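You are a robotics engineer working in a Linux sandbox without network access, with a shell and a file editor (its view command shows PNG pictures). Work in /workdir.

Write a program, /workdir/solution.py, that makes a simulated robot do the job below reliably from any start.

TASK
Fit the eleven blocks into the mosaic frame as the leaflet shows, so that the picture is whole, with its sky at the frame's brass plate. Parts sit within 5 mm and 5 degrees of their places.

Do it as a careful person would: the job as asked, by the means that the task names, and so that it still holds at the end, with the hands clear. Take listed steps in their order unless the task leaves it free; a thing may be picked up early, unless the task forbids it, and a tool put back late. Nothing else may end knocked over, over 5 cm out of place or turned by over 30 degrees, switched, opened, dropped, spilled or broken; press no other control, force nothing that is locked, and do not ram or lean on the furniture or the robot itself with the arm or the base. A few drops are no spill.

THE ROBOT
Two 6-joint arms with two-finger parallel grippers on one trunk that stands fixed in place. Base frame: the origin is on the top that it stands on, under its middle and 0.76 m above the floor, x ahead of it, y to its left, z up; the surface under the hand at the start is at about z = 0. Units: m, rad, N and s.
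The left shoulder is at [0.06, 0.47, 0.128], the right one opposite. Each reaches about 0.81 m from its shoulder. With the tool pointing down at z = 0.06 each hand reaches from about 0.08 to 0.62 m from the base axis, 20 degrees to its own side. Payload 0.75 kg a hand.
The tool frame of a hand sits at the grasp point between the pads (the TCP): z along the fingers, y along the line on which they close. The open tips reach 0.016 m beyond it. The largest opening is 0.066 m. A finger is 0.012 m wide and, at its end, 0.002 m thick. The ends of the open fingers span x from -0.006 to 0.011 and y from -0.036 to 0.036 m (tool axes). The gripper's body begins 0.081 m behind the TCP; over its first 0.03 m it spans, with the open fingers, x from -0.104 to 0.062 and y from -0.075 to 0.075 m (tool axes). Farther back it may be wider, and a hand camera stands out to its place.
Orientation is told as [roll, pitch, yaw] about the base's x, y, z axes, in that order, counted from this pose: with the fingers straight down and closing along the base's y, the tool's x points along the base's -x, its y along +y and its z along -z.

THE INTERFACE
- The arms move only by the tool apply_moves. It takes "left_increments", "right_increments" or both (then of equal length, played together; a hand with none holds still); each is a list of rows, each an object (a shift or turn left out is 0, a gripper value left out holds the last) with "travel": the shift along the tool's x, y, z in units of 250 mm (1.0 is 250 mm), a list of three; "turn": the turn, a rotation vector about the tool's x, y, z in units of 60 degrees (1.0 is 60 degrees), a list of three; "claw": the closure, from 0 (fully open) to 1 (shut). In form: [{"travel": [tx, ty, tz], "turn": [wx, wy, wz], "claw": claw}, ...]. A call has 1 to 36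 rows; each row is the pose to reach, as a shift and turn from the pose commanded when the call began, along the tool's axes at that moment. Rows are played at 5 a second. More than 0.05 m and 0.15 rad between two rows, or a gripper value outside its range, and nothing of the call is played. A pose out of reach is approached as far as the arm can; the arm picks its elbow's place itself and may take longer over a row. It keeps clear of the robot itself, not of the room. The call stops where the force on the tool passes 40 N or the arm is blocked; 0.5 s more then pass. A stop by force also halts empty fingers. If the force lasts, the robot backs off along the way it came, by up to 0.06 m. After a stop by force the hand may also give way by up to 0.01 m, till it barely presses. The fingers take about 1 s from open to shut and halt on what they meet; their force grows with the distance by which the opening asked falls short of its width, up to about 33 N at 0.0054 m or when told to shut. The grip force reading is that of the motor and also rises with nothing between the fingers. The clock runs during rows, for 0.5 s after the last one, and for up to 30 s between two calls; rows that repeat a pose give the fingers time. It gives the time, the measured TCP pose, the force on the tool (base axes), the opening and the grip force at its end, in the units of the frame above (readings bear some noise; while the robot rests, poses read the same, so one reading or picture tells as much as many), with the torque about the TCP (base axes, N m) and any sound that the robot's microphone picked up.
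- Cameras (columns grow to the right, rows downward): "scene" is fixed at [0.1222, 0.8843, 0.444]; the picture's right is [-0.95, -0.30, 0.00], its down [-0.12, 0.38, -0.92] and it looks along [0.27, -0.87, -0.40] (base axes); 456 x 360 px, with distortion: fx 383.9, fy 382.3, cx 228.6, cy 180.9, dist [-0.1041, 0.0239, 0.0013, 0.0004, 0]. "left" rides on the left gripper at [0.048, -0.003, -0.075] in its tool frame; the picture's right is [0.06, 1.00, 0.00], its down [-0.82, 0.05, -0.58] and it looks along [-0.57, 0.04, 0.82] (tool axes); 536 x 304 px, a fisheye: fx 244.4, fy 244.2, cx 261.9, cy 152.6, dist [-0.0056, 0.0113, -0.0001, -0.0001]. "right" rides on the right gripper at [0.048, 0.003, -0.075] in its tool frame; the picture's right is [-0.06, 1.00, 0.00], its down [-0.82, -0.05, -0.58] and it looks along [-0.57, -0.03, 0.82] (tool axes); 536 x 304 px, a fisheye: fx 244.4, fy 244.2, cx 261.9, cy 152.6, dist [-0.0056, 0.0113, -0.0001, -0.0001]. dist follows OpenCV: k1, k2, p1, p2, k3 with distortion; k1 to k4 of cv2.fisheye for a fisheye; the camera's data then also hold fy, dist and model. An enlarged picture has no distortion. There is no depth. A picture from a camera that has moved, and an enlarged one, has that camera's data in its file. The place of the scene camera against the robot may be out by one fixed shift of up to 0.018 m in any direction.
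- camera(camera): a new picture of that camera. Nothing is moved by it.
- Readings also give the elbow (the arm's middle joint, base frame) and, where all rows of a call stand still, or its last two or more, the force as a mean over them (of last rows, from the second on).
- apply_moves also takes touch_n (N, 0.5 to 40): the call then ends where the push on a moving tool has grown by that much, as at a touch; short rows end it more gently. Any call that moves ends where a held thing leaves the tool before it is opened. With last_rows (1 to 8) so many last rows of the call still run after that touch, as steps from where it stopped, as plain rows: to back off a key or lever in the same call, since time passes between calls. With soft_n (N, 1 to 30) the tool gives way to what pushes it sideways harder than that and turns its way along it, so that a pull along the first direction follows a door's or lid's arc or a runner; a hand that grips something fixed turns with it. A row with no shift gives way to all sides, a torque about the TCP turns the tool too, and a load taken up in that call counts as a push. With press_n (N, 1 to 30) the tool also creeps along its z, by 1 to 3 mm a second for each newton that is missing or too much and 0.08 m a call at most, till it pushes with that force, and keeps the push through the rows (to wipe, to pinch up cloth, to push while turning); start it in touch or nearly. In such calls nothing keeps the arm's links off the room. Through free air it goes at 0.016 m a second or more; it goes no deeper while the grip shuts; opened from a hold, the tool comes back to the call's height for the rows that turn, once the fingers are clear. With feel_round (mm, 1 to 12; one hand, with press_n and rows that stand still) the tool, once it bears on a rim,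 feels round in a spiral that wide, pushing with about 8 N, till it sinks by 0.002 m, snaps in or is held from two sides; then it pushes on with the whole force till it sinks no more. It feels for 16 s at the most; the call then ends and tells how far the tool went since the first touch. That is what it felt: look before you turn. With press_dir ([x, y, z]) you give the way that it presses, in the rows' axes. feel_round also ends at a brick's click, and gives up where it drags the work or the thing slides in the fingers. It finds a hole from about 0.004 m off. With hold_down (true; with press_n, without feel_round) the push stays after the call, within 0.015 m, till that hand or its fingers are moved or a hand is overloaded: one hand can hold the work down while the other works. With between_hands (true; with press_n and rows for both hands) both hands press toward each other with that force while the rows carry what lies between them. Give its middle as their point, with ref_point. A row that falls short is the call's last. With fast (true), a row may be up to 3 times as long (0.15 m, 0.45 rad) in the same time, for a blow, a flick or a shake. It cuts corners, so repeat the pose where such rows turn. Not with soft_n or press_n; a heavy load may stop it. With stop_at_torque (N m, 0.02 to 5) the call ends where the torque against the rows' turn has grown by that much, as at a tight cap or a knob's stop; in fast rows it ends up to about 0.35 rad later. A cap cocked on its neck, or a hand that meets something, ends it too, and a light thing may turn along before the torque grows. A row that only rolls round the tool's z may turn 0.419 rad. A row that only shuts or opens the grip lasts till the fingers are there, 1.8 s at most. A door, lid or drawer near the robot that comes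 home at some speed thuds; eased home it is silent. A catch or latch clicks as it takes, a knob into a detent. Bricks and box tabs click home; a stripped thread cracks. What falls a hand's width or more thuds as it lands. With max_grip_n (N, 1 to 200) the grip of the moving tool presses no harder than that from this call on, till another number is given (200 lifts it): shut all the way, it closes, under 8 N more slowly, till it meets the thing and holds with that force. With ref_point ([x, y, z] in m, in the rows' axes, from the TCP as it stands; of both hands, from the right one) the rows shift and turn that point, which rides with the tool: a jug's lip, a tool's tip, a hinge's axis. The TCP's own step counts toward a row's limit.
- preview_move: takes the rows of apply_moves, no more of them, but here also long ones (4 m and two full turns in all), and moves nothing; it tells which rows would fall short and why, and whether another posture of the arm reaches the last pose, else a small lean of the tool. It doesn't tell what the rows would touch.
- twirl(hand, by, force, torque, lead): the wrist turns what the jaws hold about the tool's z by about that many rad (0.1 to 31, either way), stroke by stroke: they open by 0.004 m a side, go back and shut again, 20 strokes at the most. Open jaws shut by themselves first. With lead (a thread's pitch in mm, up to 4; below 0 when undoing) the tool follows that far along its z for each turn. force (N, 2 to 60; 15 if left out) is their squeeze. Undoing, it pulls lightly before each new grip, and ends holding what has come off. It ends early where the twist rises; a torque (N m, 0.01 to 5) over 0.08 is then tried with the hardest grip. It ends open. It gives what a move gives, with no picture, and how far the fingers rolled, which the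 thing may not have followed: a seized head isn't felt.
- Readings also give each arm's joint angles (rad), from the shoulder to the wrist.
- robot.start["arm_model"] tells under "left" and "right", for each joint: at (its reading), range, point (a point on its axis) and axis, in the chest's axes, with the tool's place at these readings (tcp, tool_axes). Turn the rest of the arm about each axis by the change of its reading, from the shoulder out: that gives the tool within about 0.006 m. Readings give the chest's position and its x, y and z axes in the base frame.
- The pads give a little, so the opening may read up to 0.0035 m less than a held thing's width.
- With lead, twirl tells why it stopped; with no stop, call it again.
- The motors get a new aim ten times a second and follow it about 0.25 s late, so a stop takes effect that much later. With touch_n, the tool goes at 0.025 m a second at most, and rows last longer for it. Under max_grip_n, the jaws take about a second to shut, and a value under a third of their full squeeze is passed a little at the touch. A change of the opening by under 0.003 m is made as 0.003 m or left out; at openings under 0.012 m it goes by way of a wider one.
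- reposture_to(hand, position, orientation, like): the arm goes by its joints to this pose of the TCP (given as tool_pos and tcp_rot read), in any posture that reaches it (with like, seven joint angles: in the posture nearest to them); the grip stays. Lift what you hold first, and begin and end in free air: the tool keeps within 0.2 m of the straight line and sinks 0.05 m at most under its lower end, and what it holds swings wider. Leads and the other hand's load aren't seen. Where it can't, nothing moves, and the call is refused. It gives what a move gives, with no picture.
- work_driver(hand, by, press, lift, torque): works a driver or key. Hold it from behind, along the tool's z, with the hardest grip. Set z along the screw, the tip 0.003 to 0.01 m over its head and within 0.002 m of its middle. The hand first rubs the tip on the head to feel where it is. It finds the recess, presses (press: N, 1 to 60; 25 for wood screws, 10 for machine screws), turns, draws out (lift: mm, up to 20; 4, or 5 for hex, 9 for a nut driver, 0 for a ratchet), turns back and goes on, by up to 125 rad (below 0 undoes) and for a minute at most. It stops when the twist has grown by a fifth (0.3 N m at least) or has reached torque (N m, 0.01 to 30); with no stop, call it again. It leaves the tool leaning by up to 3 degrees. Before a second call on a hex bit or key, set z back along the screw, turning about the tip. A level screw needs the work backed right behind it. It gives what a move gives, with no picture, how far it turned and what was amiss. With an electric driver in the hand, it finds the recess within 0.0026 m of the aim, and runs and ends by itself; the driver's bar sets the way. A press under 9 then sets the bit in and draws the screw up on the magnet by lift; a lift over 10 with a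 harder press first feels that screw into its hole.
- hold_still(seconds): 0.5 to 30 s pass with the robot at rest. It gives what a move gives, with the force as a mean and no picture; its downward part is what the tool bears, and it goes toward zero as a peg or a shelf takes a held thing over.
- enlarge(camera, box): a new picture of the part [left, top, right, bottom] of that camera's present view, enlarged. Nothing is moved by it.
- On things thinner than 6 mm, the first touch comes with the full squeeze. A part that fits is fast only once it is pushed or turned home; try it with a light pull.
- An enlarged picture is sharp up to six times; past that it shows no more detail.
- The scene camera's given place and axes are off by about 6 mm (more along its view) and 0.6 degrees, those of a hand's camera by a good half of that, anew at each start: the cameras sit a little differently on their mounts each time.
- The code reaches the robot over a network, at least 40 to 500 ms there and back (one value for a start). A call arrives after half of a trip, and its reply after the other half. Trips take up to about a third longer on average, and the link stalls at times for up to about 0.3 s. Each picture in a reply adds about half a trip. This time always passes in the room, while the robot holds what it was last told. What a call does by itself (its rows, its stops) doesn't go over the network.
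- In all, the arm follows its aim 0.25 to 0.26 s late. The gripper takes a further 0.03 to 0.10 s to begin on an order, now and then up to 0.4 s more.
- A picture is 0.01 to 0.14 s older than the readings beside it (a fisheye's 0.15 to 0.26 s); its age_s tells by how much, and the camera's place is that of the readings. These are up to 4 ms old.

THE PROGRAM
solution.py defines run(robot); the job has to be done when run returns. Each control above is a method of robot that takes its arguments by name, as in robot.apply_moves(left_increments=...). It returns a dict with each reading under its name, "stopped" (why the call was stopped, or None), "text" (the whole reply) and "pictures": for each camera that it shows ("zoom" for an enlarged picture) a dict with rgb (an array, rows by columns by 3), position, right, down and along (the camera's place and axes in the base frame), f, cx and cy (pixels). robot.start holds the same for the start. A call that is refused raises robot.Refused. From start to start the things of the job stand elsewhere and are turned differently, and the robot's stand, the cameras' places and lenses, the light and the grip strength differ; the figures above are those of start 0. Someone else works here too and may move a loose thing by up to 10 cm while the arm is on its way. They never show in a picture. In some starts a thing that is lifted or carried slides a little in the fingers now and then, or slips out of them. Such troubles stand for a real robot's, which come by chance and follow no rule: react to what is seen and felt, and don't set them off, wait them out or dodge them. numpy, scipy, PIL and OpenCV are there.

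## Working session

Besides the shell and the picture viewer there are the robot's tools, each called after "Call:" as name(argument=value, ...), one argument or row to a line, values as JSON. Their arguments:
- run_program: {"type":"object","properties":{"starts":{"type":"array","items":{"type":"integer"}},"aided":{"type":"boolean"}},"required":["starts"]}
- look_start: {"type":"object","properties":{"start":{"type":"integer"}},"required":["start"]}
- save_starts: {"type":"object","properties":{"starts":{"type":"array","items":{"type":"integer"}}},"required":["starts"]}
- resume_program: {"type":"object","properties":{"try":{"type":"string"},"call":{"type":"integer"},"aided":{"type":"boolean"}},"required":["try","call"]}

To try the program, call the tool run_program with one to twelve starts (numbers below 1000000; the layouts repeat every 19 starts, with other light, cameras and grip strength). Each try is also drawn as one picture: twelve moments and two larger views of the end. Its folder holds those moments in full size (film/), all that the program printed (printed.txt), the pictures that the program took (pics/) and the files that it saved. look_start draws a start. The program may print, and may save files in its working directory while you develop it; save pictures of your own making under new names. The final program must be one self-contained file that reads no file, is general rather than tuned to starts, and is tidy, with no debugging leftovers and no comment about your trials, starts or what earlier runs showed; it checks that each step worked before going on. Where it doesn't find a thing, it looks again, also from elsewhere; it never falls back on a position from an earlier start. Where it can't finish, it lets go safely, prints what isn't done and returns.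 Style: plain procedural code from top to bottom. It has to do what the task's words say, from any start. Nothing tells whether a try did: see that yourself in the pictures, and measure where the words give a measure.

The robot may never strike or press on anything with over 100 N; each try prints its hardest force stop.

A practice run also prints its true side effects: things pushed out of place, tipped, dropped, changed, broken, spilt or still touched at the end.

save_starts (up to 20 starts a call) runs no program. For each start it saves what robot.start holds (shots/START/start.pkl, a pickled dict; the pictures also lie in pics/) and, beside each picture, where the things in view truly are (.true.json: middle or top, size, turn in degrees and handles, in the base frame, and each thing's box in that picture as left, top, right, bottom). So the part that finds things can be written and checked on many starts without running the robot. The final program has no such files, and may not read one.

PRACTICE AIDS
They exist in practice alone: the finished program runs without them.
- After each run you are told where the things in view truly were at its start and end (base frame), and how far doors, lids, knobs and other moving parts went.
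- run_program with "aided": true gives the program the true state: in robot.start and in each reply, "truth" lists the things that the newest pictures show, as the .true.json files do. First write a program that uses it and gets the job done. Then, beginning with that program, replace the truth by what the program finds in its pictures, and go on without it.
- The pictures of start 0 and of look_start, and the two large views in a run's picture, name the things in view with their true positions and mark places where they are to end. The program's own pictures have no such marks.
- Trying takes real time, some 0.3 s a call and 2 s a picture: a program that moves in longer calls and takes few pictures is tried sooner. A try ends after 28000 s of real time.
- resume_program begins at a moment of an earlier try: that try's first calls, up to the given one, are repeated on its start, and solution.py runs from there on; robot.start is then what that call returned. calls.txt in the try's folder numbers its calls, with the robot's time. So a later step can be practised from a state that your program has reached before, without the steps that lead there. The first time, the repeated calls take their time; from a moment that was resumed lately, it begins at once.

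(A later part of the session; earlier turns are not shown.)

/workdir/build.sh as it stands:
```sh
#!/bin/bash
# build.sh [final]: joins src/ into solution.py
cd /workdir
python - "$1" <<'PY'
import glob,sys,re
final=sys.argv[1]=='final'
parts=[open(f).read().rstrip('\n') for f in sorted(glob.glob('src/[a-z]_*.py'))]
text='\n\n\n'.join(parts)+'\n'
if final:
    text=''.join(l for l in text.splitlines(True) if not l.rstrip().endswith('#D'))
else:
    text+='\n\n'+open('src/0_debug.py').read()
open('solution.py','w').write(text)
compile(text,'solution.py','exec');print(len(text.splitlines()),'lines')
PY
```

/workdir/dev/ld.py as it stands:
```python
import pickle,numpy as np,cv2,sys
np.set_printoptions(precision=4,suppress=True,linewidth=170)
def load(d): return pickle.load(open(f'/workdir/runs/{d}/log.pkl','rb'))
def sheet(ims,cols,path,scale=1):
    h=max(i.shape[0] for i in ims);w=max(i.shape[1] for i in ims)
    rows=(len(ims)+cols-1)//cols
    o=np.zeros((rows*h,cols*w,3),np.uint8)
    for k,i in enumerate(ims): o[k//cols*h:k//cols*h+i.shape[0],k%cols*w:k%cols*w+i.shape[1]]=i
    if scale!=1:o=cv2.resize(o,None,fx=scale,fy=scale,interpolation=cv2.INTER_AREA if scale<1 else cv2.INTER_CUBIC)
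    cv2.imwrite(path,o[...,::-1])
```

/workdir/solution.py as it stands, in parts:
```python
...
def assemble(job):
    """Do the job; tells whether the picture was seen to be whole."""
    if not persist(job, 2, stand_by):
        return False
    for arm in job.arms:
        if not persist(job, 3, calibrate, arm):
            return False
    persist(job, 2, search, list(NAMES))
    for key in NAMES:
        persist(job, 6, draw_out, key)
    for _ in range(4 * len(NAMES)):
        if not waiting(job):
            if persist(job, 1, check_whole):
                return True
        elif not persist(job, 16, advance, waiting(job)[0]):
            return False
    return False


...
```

```bash
cd /workdir && cat src/a_geometry.py; cat dev/lib.py dev/sv.py; sed -n 215,226p runs/029_start5/calls.txt | cut -c1-300; ls runs/029_start5/pics | head -80 | tr '\n' ' '
```

```text
"""Fit the eleven blocks of the mosaic into its frame.

Poses are 4 x 4 matrices in metres. The room's axes lie on the table under the
frame's middle, x away from the robot and z up. The mosaic's axes have the same
origin, x to the picture's right (east) and y toward its sky (north). A block's
axes are the mosaic's, moved to the middle of the block's top face.
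"""
from collections import Counter
from types import SimpleNamespace

import cv2
import numpy as np
from scipy.optimize import minimize
from scipy.spatial.transform import Rotation

# ---------------------------------------------------------------- the mosaic

TILING = np.array([list(row) for row in (
    "SShmckk",
    "SShmcck",
    "TNNmPPk",
    "TTNZPPB",
    "TNNZZPB",
    "LLLLZBB")])
# In the order of the leaflet's steps.
NAMES = {"S": "square", "h": "short", "m": "middling", "c": "corner", "T": "tee", "k": "hook",
         "P": "thick", "N": "notched", "Z": "zigzag", "L": "long", "B": "boot"}
MM = 0.001
CELL = 28 * MM
INSET = 0.5 * MM
THICK = 20 * MM
BOARD_Z = 9 * MM
FLOOR_Z = 21 * MM
RIM_Z = 30.6 * MM
SEAT_Z = FLOOR_Z + THICK


def rot(vector):
    return cv2.Rodrigues(np.asarray(vector, float))[0]


def rotvec(matrix):
    return Rotation.from_matrix(matrix[:3, :3]).as_rotvec()


def pose(place=(0, 0, 0), turn=(0, 0, 0)):
    """A pose from a place and a rotation vector or matrix."""
    result = np.eye(4)
    result[:3, :3] = turn if np.ndim(turn) == 2 else rot(turn)
    result[:3, 3] = place
    return result


def inv(frame):
    return pose(-frame[:3, :3].T @ frame[:3, 3], frame[:3, :3].T)


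def carry(frame, points):
    return np.asarray(points) @ frame[:3, :3].T + frame[:3, 3]


def shifted(frame, shift):
    return pose(shift) @ frame


def nudged(frame, step):
    """The pose after a shift and a turn about its own origin, both along the outer axes."""
    return pose(frame[:3, 3] + step[:3], rot(step[3:]) @ frame[:3, :3])


def gap(start, end):
    """The step that nudges one pose onto another."""
    return np.r_[end[:3, 3] - start[:3, 3], rotvec(end[:3, :3] @ start[:3, :3].T)]


def yaw_of(frame):
    return np.arctan2(frame[1, 0] - frame[0, 1], frame[0, 0] + frame[1, 1])


def tilt_of(frame):
    return np.arccos(np.clip(frame[2, 2], -1, 1))


def levelled(frame, z=None):
    return pose([*frame[:2, 3], frame[2, 3] if z is None else z], [0, 0, yaw_of(frame)])


def at_height(points, z):
    return np.c_[points, np.full(len(points), z)]


def home(key):
    """The block's place in the mosaic's axes."""
    rows, columns = np.nonzero(TILING == key)
    return pose([((columns.min() + columns.max()) / 2 - 3) * CELL,
                 (2.5 - (rows.min() + rows.max()) / 2) * CELL, SEAT_Z])


def cells(key):
    """The middles of the block's cells in its own axes."""
    rows, columns = np.nonzero(TILING == key)
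    return np.c_[columns - 3, 2.5 - rows] * CELL - home(key)[:2, 3]


def outline(key, inset=INSET):
    """The block's corners, anticlockwise, in its own axes."""
    filled, following = np.pad(TILING == key, 1), {}
    for r, c in zip(*np.nonzero(filled)):
        for beside, start, end in (((r - 1, c), (c, r - 1), (c - 1, r - 1)), ((r + 1, c), (c - 1, r), (c, r)),
                                   ((r, c - 1), (c - 1, r - 1), (c - 1, r)), ((r, c + 1), (c, r), (c, r - 1))):
            if not filled[beside]:
                following[start] = end
    path = [min(following)]
    while following[path[-1]] != path[0]:
        path.append(following[path[-1]])
    path = (np.array(path) - [3.5, 3]) * [1, -1]
    before, after = path - np.roll(path, 1, 0), np.roll(path, -1, 0) - path
    inward = (before + after)[:, ::-1] * [-1, 1]
    return (path * CELL + inset * inward - home(key)[:2, 3])[(before * after).sum(1) == 0]


def walk(polygon, step):
    """Evenly spaced points round a polygon, and its direction at each."""
    sides = np.roll(polygon, -1, 0) - polygon
    lengths = np.linalg.norm(sides, axis=1)
    ends = np.r_[0, np.cumsum(lengths)]
    along = np.arange(step / 2, ends[-1], step)
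    side = np.searchsorted(ends, along) - 1
    ways = sides[side] / lengths[side, None]
    return polygon[side] + ways * (along - ends[side])[:, None], ways


def rectangle(x0, x1, y0, y1):
    return np.array([[x0, y0], [x1, y0], [x1, y1], [x0, y1]], float)


import pickle,time,sys,os,glob
for _f in sorted(glob.glob('/workdir/src/[a-z]_*.py'))+['/workdir/src/0_debug.py']: exec(compile(open(_f).read(),_f,'exec'))
from ld import load,sheet
campose=read_camera;readpose=read_tool
def draw(im,view,key,place,col,camera=None):
    camera=view.camera if camera is None else camera
    if key in NAMES: cv2.polylines(im,[np.int32(np.clip(project(view,carry(inv(camera)@place,at_height(outline(key),0))),-9999,9999)*16)],True,col,1,cv2.LINE_AA,4)
    else:
        for x,y in ((98.5,84.5),(112.5,98.5)):
            for a in project(view,carry(inv(camera)@place,at_height(walk(rectangle(-x,x,-y,y)*MM,.004)[0],RIM_Z))):cv2.circle(im,tuple(np.int32(np.clip(a,-9,999))),1,col,-1)
def start_of(d): return pickle.load(open('/workdir/shots/%d/start.pkl'%(int(d.split('start')[1])%19),'rb'))
def view_of(e,lens=None):
    v=new_view(e['picture'],e['camera']);hide_fingers(v,e['mount'],e['width'])
    vv,u=(np.indices(v.hidden.shape)-v.centre[::-1,None,None])/v.f;s=np.hypot(u,vv)+1e-9
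    v.hidden[np.abs(152.6+244.4*np.arctan(s)*vv/s-152)>152]=1
    return v
MOS=pose(turn=[0,0,-np.pi/2])
def shown(e):
    v=view_of(e);im=e['picture']['rgb'].copy();im[v.hidden>0]//=2
    for k,p in e['found'].items():
        if p is not None:draw(im,v,k,p,(255,0,255),e['frame_fit'].camera if 'frame_fit' in e and not e['held'] and e.get('frame_ok') else None)
    if 'frame_fit' in e:
        r=e['frame_fit']
        for k,p in r.places.items():draw(im,v,k,p,(0,255,0),r.camera)
    cv2.putText(im,'%d %s %s'%(e['call'],e['hand'],e['held'] or ''),(5,22),0,.7,(255,255,0),2);return im
def job_at(d,call=None):
    L=load(d);st=start_of(d);V=[e for e in L if e['tag']=='view' and (call is None or e['call']<=call)];e=V[-1]
    job=SimpleNamespace(arms=[new_arm(st,'left',1),new_arm(st,'right',-1)],room=e['room'],mosaic=MOS,blocks=dict(e['blocks'],**e['found']),seated=list(e['seated']),tried=[],lost={},attempts=Counter(),shoves=Counter(),presses=Counter())
    for a in job.arms:
        m=[v for v in V if v['hand']==a.name][-1];a.offsets=m['offsets'];a.mount=m['mount'];a.joints=a.command=m['joints'] if m is e else parked(a)
        if m is e: a.held,a.hold,a.width=e['held'],e['hold'],e['width']
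    return job
from lib import *
L=load(sys.argv[1]);calls=[int(a) for a in sys.argv[2:] if '-' not in a]+[c for a in sys.argv[2:] if '-' in a for c in range(int(a.split('-')[0]),int(a.split('-')[1])+1)]
ims=[shown(e) for e in L if e['tag']=='view' and e['call'] in calls]
cols=min(4,len(ims));sheet(ims,cols,'../v/a.png',min(1,1700/536/cols))
215 388.6 s apply_moves
216 389.9 s apply_moves
217 391.6 s apply_moves
218 391.8 s enlarge
219 395.0 s apply_moves
220 395.9 s reposture_to
221 398.2 s apply_moves
222 398.4 s enlarge
223 403.1 s apply_moves
224 403.3 s enlarge
225 408.5 s apply_moves
226 408.7 s enlarge
000_left.json 000_left.png 000_right.json 000_right.png 000_scene.json 000_scene.png 005_zoom.json 005_zoom.png 008_zoom.json 008_zoom.png 012_zoom.json 012_zoom.png 016_zoom.json 016_zoom.png 020_zoom.json 020_zoom.png 023_zoom.json 023_zoom.png 027_zoom.json 027_zoom.png 031_zoom.json 031_zoom.png 034_zoom.json 034_zoom.png 037_zoom.json 037_zoom.png 041_zoom.json 041_zoom.png 044_zoom.json 044_zoom.png 048_zoom.json 048_zoom.png 051_zoom.json 051_zoom.png 053_zoom.json 053_zoom.png 060_zoom.json 060_zoom.png 062_zoom.json 062_zoom.png 072_zoom.json 072_zoom.png 076_zoom.json 076_zoom.png 078_zoom.json 078_zoom.png 086_zoom.json 086_zoom.png 088_zoom.json 088_zoom.png 093_zoom.json 093_zoom.png 095_zoom.json 095_zoom.png 1000_zoom.json 1000_zoom.png 1002_zoom.json 1002_zoom.png 1004_zoom.json 1004_zoom.png 1007_zoom.json 1007_zoom.png 100_zoom.json 100_zoom.png 1010_zoom.json 1010_zoom.png 1012_zoom.json 1012_zoom.png 1014_zoom.json 1014_zoom.png 1016_zoom.json 1016_zoom.png 1018_zoom.json 1018_zoom.png 1020_zoom.json 1020_zoom.png 1022_zoom.json 1022_zoom.png 1024_zoom.json 1024_zoom.png 
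```

View /workdir/runs/029_start5/film.png

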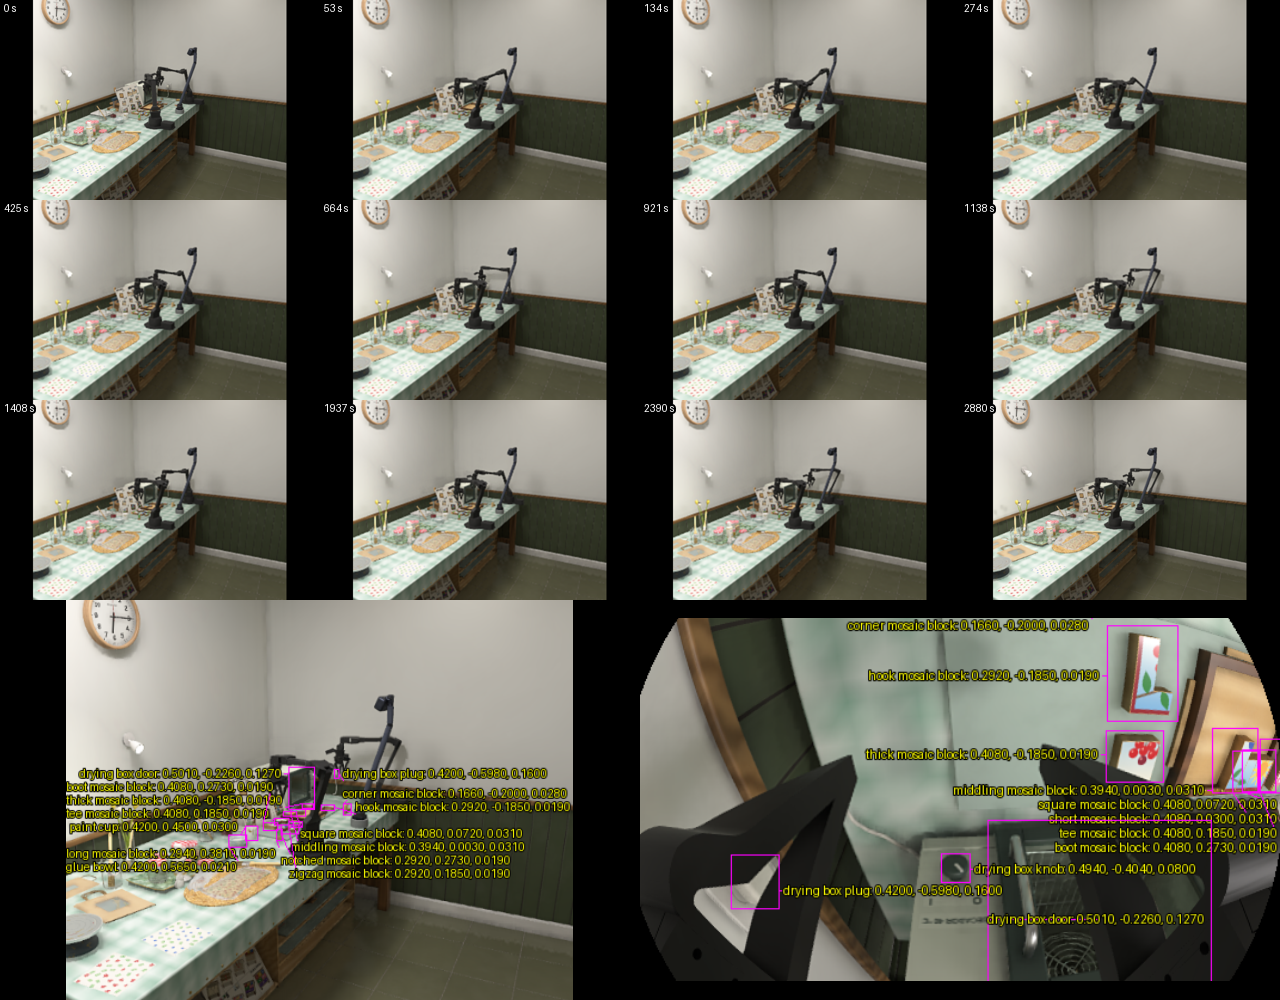

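```bash
cd /workdir/dev && python sv.py 029_start5 212 218 222 224 226 228 230 232 && python - <<'E'
from lib import *
L=load('029_start5')
for e in L:
    if e['tag']=='view' and 210<=e['call']<=240:
        t=e['truth'].get('corner mosaic block'); print(e['call'],t, e['camera'][:3,3].round(3))
    if e['tag']=='move' and e['stopped']: print(e['text'][:900], e['tool'].round(3))
E
```

```text
210 {'name': 'corner mosaic block', 'centre': [0.127, -0.247, 0.01], 'size': [0.055, 0.055, 0.02], 'yaw': 148.0, 'tilt': 0, 'foot_top_z': [0.0, 0.02]} [-0.264 -0.201  0.151]
212 {'name': 'corner mosaic block', 'centre': [0.127, -0.247, 0.01], 'size': [0.055, 0.055, 0.02], 'yaw': 148.0, 'tilt': 0, 'foot_top_z': [0.0, 0.02]} [-0.264 -0.202  0.115]
218 {'name': 'corner mosaic block', 'centre': [0.126, -0.246, 0.034], 'size': [0.055, 0.055, 0.02], 'yaw': 148.0, 'tilt': 2, 'foot_top_z': [0.023, 0.045]} [-0.264 -0.201  0.124]
t: 395.0
left_tool_pos: [0.2874, 0.3911, 0.2202]
left_tcp_rot: [-0.004, -0.004, 0.002]
left_wrist_force: [-0.1, 1.0, 0.0]
left_torque: [-0.01, 0.01, 0.02]
left_width: 0.066
left_grip_force: 0.0
left_joint angles: [0.333, -0.393, 0.0, 1.991, 0.002, 1.539, 0.335]
left_elbow: [0.0029, 0.4901, 0.4281]
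right_tool_pos: [0.2276, -0.1647, 0.0922]
right_tcp_rot: [-0.007, 0.033, 0.255]
right_wrist_force: [0.0, 0.0, -0.6]
right_torque: [0.16, -0.01, -0.05]
right_width: 0.0
right_grip_force: 17.1
right_joint angles: [1.058, 0.082, 0.0, 1.939, 0.021, 1.15, 0.791]
right_elbow: [0.1009, -0.3971, 0.422]
right joints allow a turn about the tool's z of: [2.269, -3.84]
chest position: [-0.0001, -0.0, 0.1281]
chest axes: [[1.0, 0.0, 0.0], [0.0, 1.0, 0.0], [0.0, 0.0, 1.0]]
stopped in row 10 (right hand): the held thing left the tool; the commanded pose is now the measured one [[-0.968 -0.249  0.011 -0.123]
 [-0.249  0.968 -0.008 -0.162]
 [-0.008 -0.011 -1.     0.091]
 [ 0.     0.     0.     1.   ]]
222 {'name': 'corner mosaic block', 'centre': [0.166, -0.2, 0.028], 'size': [0.055, 0.055, 0.02], 'yaw': -10.0, 'tilt': 90, 'foot_top_z': [0.0, 0.055]} [-0.177 -0.168  0.303]
224 {'name': 'corner mosaic block', 'centre': [0.166, -0.2, 0.028], 'size': [0.055, 0.055, 0.02], 'yaw': -10.0, 'tilt': 90, 'foot_top_z': [0.0, 0.055]} [-0.207 -0.169  0.306]
226 {'name': 'corner mosaic block', 'centre': [0.166, -0.2, 0.028], 'size': [0.055, 0.055, 0.02], 'yaw': -10.0, 'tilt': 90, 'foot_top_z': [0.0, 0.055]} [-0.097 -0.167  0.302]
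228 {'name': 'corner mosaic block', 'centre': [0.166, -0.2, 0.028], 'size': [0.055, 0.055, 0.02], 'yaw': -10.0, 'tilt': 90, 'foot_top_z': [0.0, 0.055]} [-0.161 -0.093  0.311]
230 {'name': 'corner mosaic block', 'centre': [0.166, -0.2, 0.028], 'size': [0.055, 0.055, 0.02], 'yaw': -10.0, 'tilt': 90, 'foot_top_z': [0.0, 0.055]} [-0.187 -0.095  0.316]
232 {'name': 'corner mosaic block', 'centre': [0.166, -0.2, 0.028], 'size': [0.055, 0.055, 0.02], 'yaw': -10.0, 'tilt': 90, 'foot_top_z': [0.0, 0.055]} [-0.059 -0.097  0.312]
234 {'name': 'corner mosaic block', 'centre': [0.166, -0.2, 0.028], 'size': [0.055, 0.055, 0.02], 'yaw': -10.0, 'tilt': 90, 'foot_top_z': [0.0, 0.055]} [-0.121 -0.294  0.31 ]
236 {'name': 'corner mosaic block', 'centre': [0.166, -0.2, 0.028], 'size': [0.055, 0.055, 0.02], 'yaw': -10.0, 'tilt': 90, 'foot_top_z': [0.0, 0.055]} [-0.242 -0.233  0.303]
238 {'name': 'corner mosaic block', 'centre': [0.166, -0.2, 0.028], 'size': [0.055, 0.055, 0.02], 'yaw': -10.0, 'tilt': 90, 'foot_top_z': [0.0, 0.055]} [-0.028 -0.095  0.293]
240 {'name': 'corner mosaic block', 'centre': [0.166, -0.2, 0.028], 'size': [0.055, 0.055, 0.02], 'yaw': -10.0, 'tilt': 90, 'foot_top_z': [0.0, 0.055]} [ 0.001 -0.297  0.312]
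```

View /workdir/v/a.png

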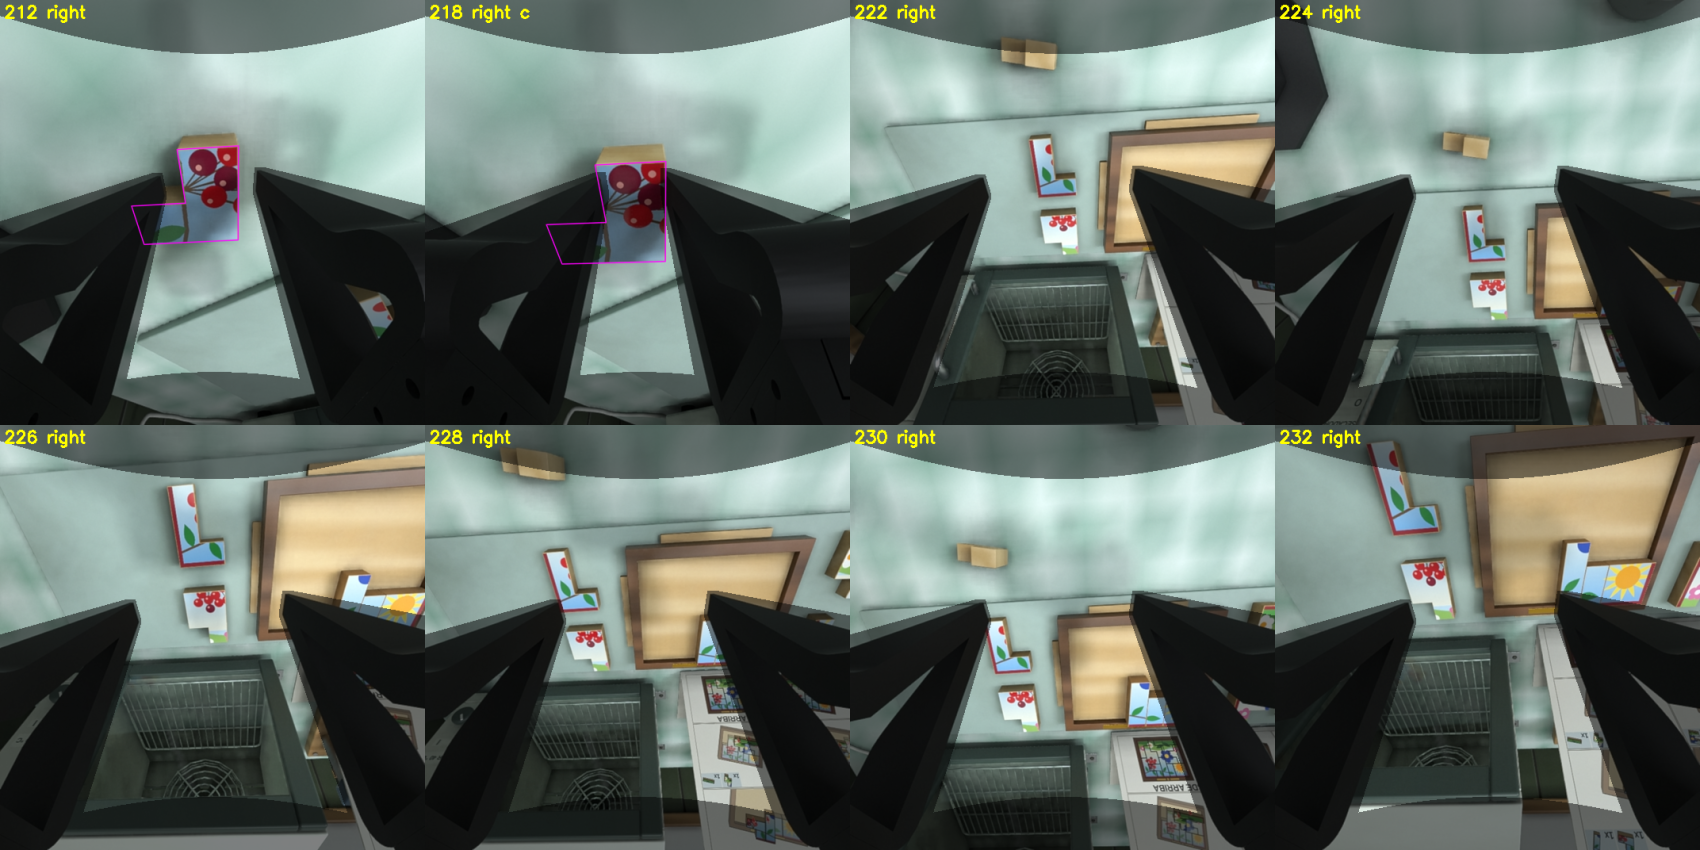

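```bash
cd /workdir && for d in runs/*; do if [ -f $d/say.txt ]; then n=$(grep -c "left the tool" $d/say.txt); l=$(grep -c "SEAT" $d/say.txt); s=$(grep "load" $d/say.txt | awk '{gsub(/\[|\]/," "); if (($9>3||$9<-3||$11>3||$11<-3)) c++} END{print c+0}'); [ $l -gt 3 ] && echo $d slips $n seats $l slides $s; fi; done; grep -v inch runs/029_start1/say.txt | cut -c1-220 | grep -n -A14 -m1 stroke;  grep -v inch runs/029_start20/say.txt | cut -c1-220 | grep -n -A14 -m1 stroke; grep -v inch runs/029_start4/say.txt | cut -c1-200 | grep -B4 -A8 "left the tool"
```

```text
runs/017_start1 slips 0 seats 4 slides 0
runs/017_start13 slips 0 seats 33 slides 0
runs/017_start3 slips 0 seats 33 slides 0
runs/017_start8 slips 0 seats 33 slides 0
runs/019_start1 slips 0 seats 4 slides 0
runs/019_start14 slips 0 seats 33 slides 0
runs/019_start15 slips 0 seats 33 slides 1
runs/019_start7 slips 0 seats 215 slides 0
runs/029_start1 slips 0 seats 4 slides 0
runs/029_start20 slips 0 seats 4 slides 0
runs/029_start34 slips 0 seats 39 slides 1
runs/029_start4 slips 1 seats 33 slides 0
runs/029_start5 slips 1 seats 6 slides 0
runs/029_start9 slips 0 seats 35 slides 0
23:35 114s stroke m right cost 1.36 spot [-6.0 14.3 0.0] shift [-10.4 0.7 3.0 -50.5 45.3 3.0] axis [ 0.56 -0.32 -0.77] x [ 0.66 -0.38  0.64]
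24-38 131s   sight m 0.71 moved [5.1 -0.5 -2.1 -28.6 13.6 13.4] off [-0.6 1.1 1.3] yaw -0.1 tilt 30.8/33
25-42 138s   pressed [3.5 1.0 -2.5 4.2 -9.3 5.6] [2.0, 1.8, 7.7]
26-44 148s   dragged [-50.5 45.3 3.0] [-49.0 46.3 -5.9 220.4 360.4 -1.2] [3.0, 1.1, 0.2]
27-48 152s   sight m 0.27 moved [-7.7 -108.3 -4.0 363.5 -453.2 1320.9] off [-60.7 -81.9 -0.2] yaw 77.6 tilt 0.0/90
28-48 152s SETBACK the middling block is not where it was
29-108 317s plan S right cost 2.53 at [-0.0 -7.0 -5.8] width 0.055 yaw -90 pitch 38 stage None
30-111 330s   sight S 0.89 moved [0.9 -2.5 1.8 -10.4 -2.0 2.7] off [-2.4 -0.1 -0.8] yaw -0.2 tilt 8.9/9
31-113 332s   sight S 0.96 moved [-0.1 -0.6 0.0 -8.5 -1.8 -1.5] off [-2.5 -0.8 -0.8] yaw -0.2 tilt 8.4/9
32-118 338s   at grip [0.6 0.5 0.2 0.9 9.1 -9.3]
33-121 342s    load S 0.95 width 0.054 slid [-0.2 -0.2 -0.8 -0.5 -1.1 -0.4] off [-2.1 -0.1 0.3] yaw 0.2 tilt 8.9/9
34-124 348s    load S 0.89 width 0.054 slid [-0.1 0.0 -0.1 -3.1 -3.1 -1.9] off [3.6 3.5 2.3] yaw -0.0 tilt 0.5/1
35-124 348s    frame 0.45 0.87 0.95 0.29 [1.2 1.1 0.8 6.4 8.7 3.3] moved [-3.1 -4.1 -2.5 1.0 6.1 -2.1]
36-124 348s    NOW [3.6 -1.7 32.6 -14.7 -0.0 -2.2] off [0.5 -0.6 -0.4] yaw -0.1 tilt 0.8/1
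37-124 348s   entry [3.5 -3.5 0.0] room [22.0] [1. 0. 0.]
23:86 244s stroke m right cost 1.54 spot [-6.0 14.0 0.0] shift [-9.9 0.0 2.6 -50.6 44.1 2.6] axis [ 0.6  -0.22 -0.77] x [ 0.72 -0.26  0.64]
24-90 265s   sight m 0.64 moved [-0.1 0.7 -3.6 -11.6 -53.5 0.4] off [0.8 0.5 4.4] yaw -0.3 tilt 31.1/33
25-94 275s   pressed [4.2 0.5 -1.1 9.0 -9.8 -0.5] [2.8, 1.0, 6.0]
26-96 285s   dragged [-50.6 44.1 2.6] [-50.6 43.0 -10.8 140.9 396.4 -2.1] [2.2, 0.7, -1.8]
27-100 290s   sight m 0.26 moved [48.4 38.2 -8.1 -838.6 -18.2 -3013.8] off [2.7 76.9 -4.6] yaw -178.5 tilt 0.0/15
28-100 290s SETBACK the middling block is not where it was
29-103 300s found m 0.65 off [0.9 -0.3 5.2] yaw 0.4 tilt 12.4/15
30-103 300s stroke m right cost 1.92 spot [3.9 27.9 0.0] shift [-80.0 1.8 -3.0] axis [ 0.63 -0.11 -0.77] x [ 0.75 -0.13  0.64]
31-106 324s   sight m 0.75 moved [1.3 1.1 -3.5 11.8 10.9 1.7] off [2.1 0.9 1.7] yaw 0.6 tilt 13.0/15
32-111 334s   pressed [2.1 0.8 -2.0 8.2 -11.5 -3.5] [-2.6, 0.2, 10.1]
33-114 346s   dragged [-80.0 1.8 -3.0] [-78.8 2.2 -17.9 71.6 414.9 2.7] [7.6, 4.6, -2.6]
34-118 351s   sight m 0.45 moved [-117.6 118.5 -0.1 430.7 370.4 -1527.1] off [-169.0 127.0 -5.1] yaw -86.8 tilt 42.3/90
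35-118 351s SETBACK the middling block is not where it was
36-124 369s found m 0.64 off [-11.3 -0.2 -7.8] yaw 8.8 tilt 24.1/90
37-124 369s stroke m right cost 1.26 spot [-5.2 3.0 0.0] shift [-10.0 4.5 3.6 -25.3 62.5 3.6] axis [ 0.41 -0.49 -0.77] x [ 0.49 -0.59  0.64]
481 678s plan B left cost 3.83 at [14.0 -0.0 -8.5] width 0.027 yaw 90 pitch 0 stage [0.0 180.0 29.0 0.0 0.0 2094.4]
483 686s   sight B 0.81 moved [1.8 -0.2 1.2 -7.7 -9.2 -6.2] off [0.3 0.2 0.0] yaw -0.1 tilt 0.1/0
485 688s   sight B 0.87 moved [0.0 0.1 -0.0 -1.2 -1.8 0.8] off [0.3 0.3 0.0] yaw -0.1 tilt 0.2/0
489 692s   at grip [1.4 -0.7 1.1 14.2 20.4 0.6]
491 695s SETBACK the left arm was stopped: stopped in row 5 (left hand): the held thing left the tool; the commanded pose is now the measured one
496 704s found B 0.83 off [-3.7 -1.8 0.8] yaw 0.2 tilt 0.0/0
496 704s plan B left cost 4.0 at [14.0 -0.0 -7.5] width 0.027 yaw 90 pitch 15 stage [0.0 180.0 29.0 0.0 0.0 2094.4]
499 716s   sight B 0.86 moved [25.9 -46.3 0.5 -0.9 -2.1 17.8] off [1.2 -0.1 1.3] yaw 0.2 tilt 0.1/0
499 716s SETBACK the boot block lies differently than was thought
499 716s plan B left cost 4.0 at [14.0 -0.0 -7.5] width 0.027 yaw 90 pitch 15 stage [0.0 180.0 29.0 0.0 0.0 2094.4]
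501 721s   sight B 0.88 moved [0.2 0.3 -0.9 0.3 1.1 -0.3] off [1.5 0.2 0.5] yaw 0.2 tilt 0.1/0
503 723s   sight B 0.92 moved [-0.2 -0.2 0.1 -0.6 -0.5 0.7] off [1.2 -0.0 0.6] yaw 0.2 tilt 0.1/0
506 726s   at grip [-0.1 -0.5 0.5 0.1 0.2 1.9]
```

```bash
cd /workdir/dev && python sv.py 029_start20 90 100 103 106 118 124 && python - <<'E'
from lib import *
for d in ('029_start20','029_start1'):
  L=load(d)
  last=None
  for e in L:
    if e['tag']=='view' and e['call']<135:
        t=e['truth'].get('middling mosaic block')
        if t and t!=last: print(d,e['call'],t); last=t
E
```

```text
029_start20 4 {'name': 'middling mosaic block', 'centre': [0.479, -0.317, 0.015], 'size': [0.027, 0.083, 0.02], 'yaw': 0.0, 'tilt': 33, 'foot_top_z': [-0.001, 0.031]}
029_start20 100 {'name': 'middling mosaic block', 'centre': [0.48, -0.311, 0.017], 'size': [0.027, 0.083, 0.02], 'yaw': -1.0, 'tilt': 15, 'foot_top_z': [0.003, 0.03]}
029_start20 118 {'name': 'middling mosaic block', 'centre': [0.456, -0.31, 0.023], 'size': [0.027, 0.083, 0.02], 'yaw': -3.0, 'tilt': 90, 'foot_top_z': [0.009, 0.036]}
029_start1 4 {'name': 'middling mosaic block', 'centre': [0.479, -0.317, 0.015], 'size': [0.027, 0.083, 0.02], 'yaw': 0.0, 'tilt': 33, 'foot_top_z': [-0.001, 0.031]}
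029_start1 48 {'name': 'middling mosaic block', 'centre': [0.486, -0.297, 0.014], 'size': [0.027, 0.083, 0.02], 'yaw': 0.0, 'tilt': 90, 'foot_top_z': [0.0, 0.027]}
```

View /workdir/v/a.png

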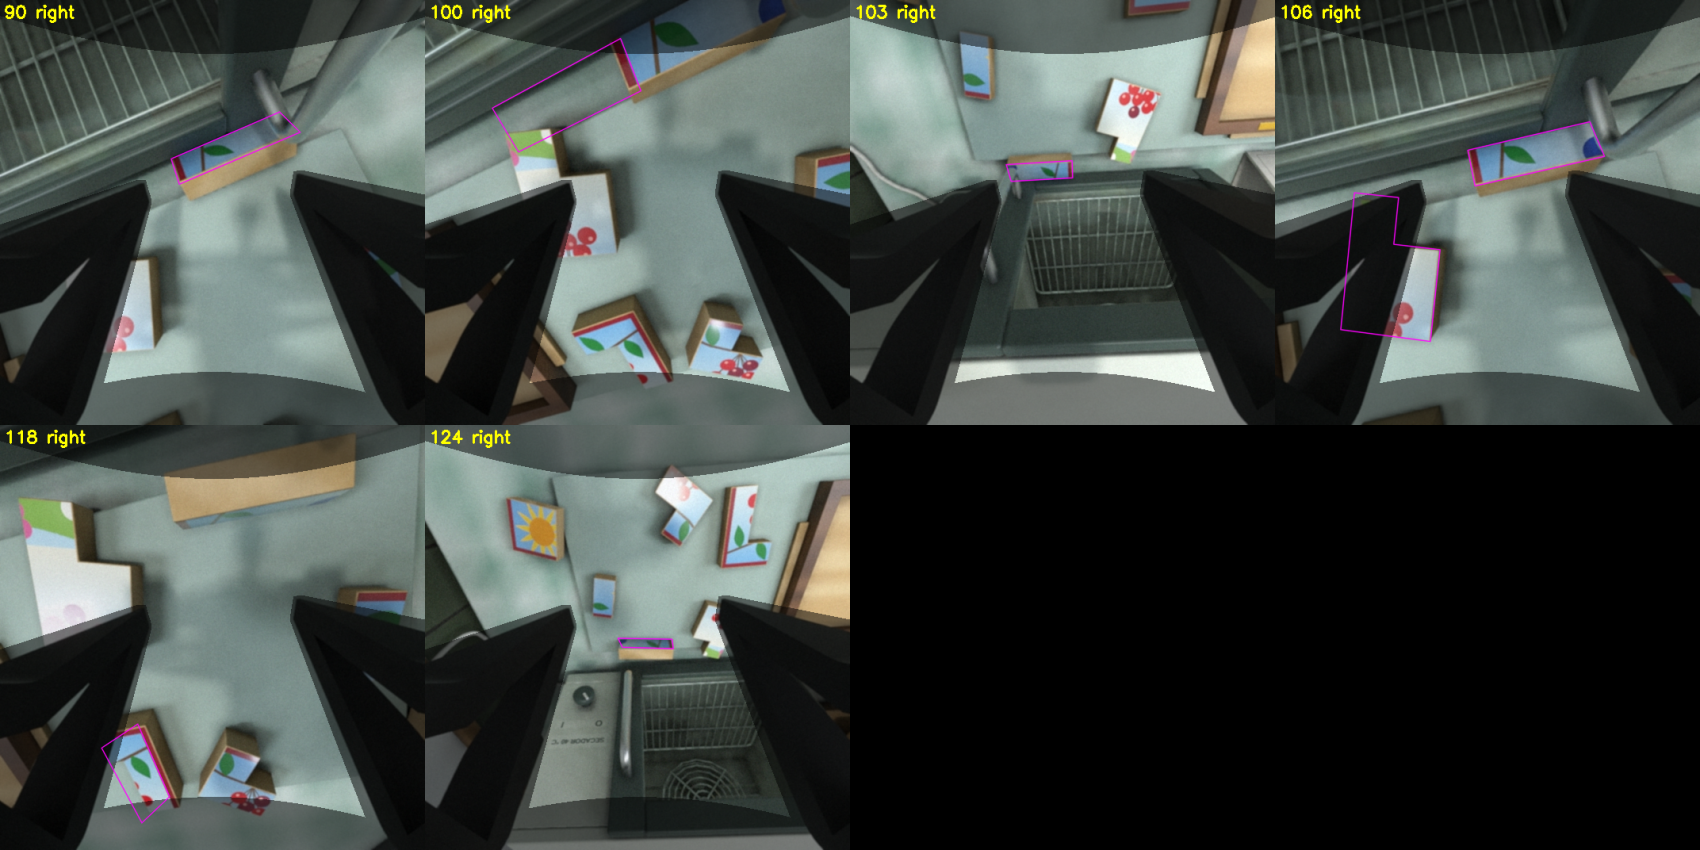

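```bash
cd /workdir
./build.sh && sed -i 's/elif not persist(job, 16, advance, waiting(job)\[0\]):/elif not persist(job, 10, advance, waiting(job)[0]):/' solution.py && grep -n "persist(job, 10" solution.py
```

```text
1879 lines
1830:        elif not persist(job, 10, advance, waiting(job)[0]):
```

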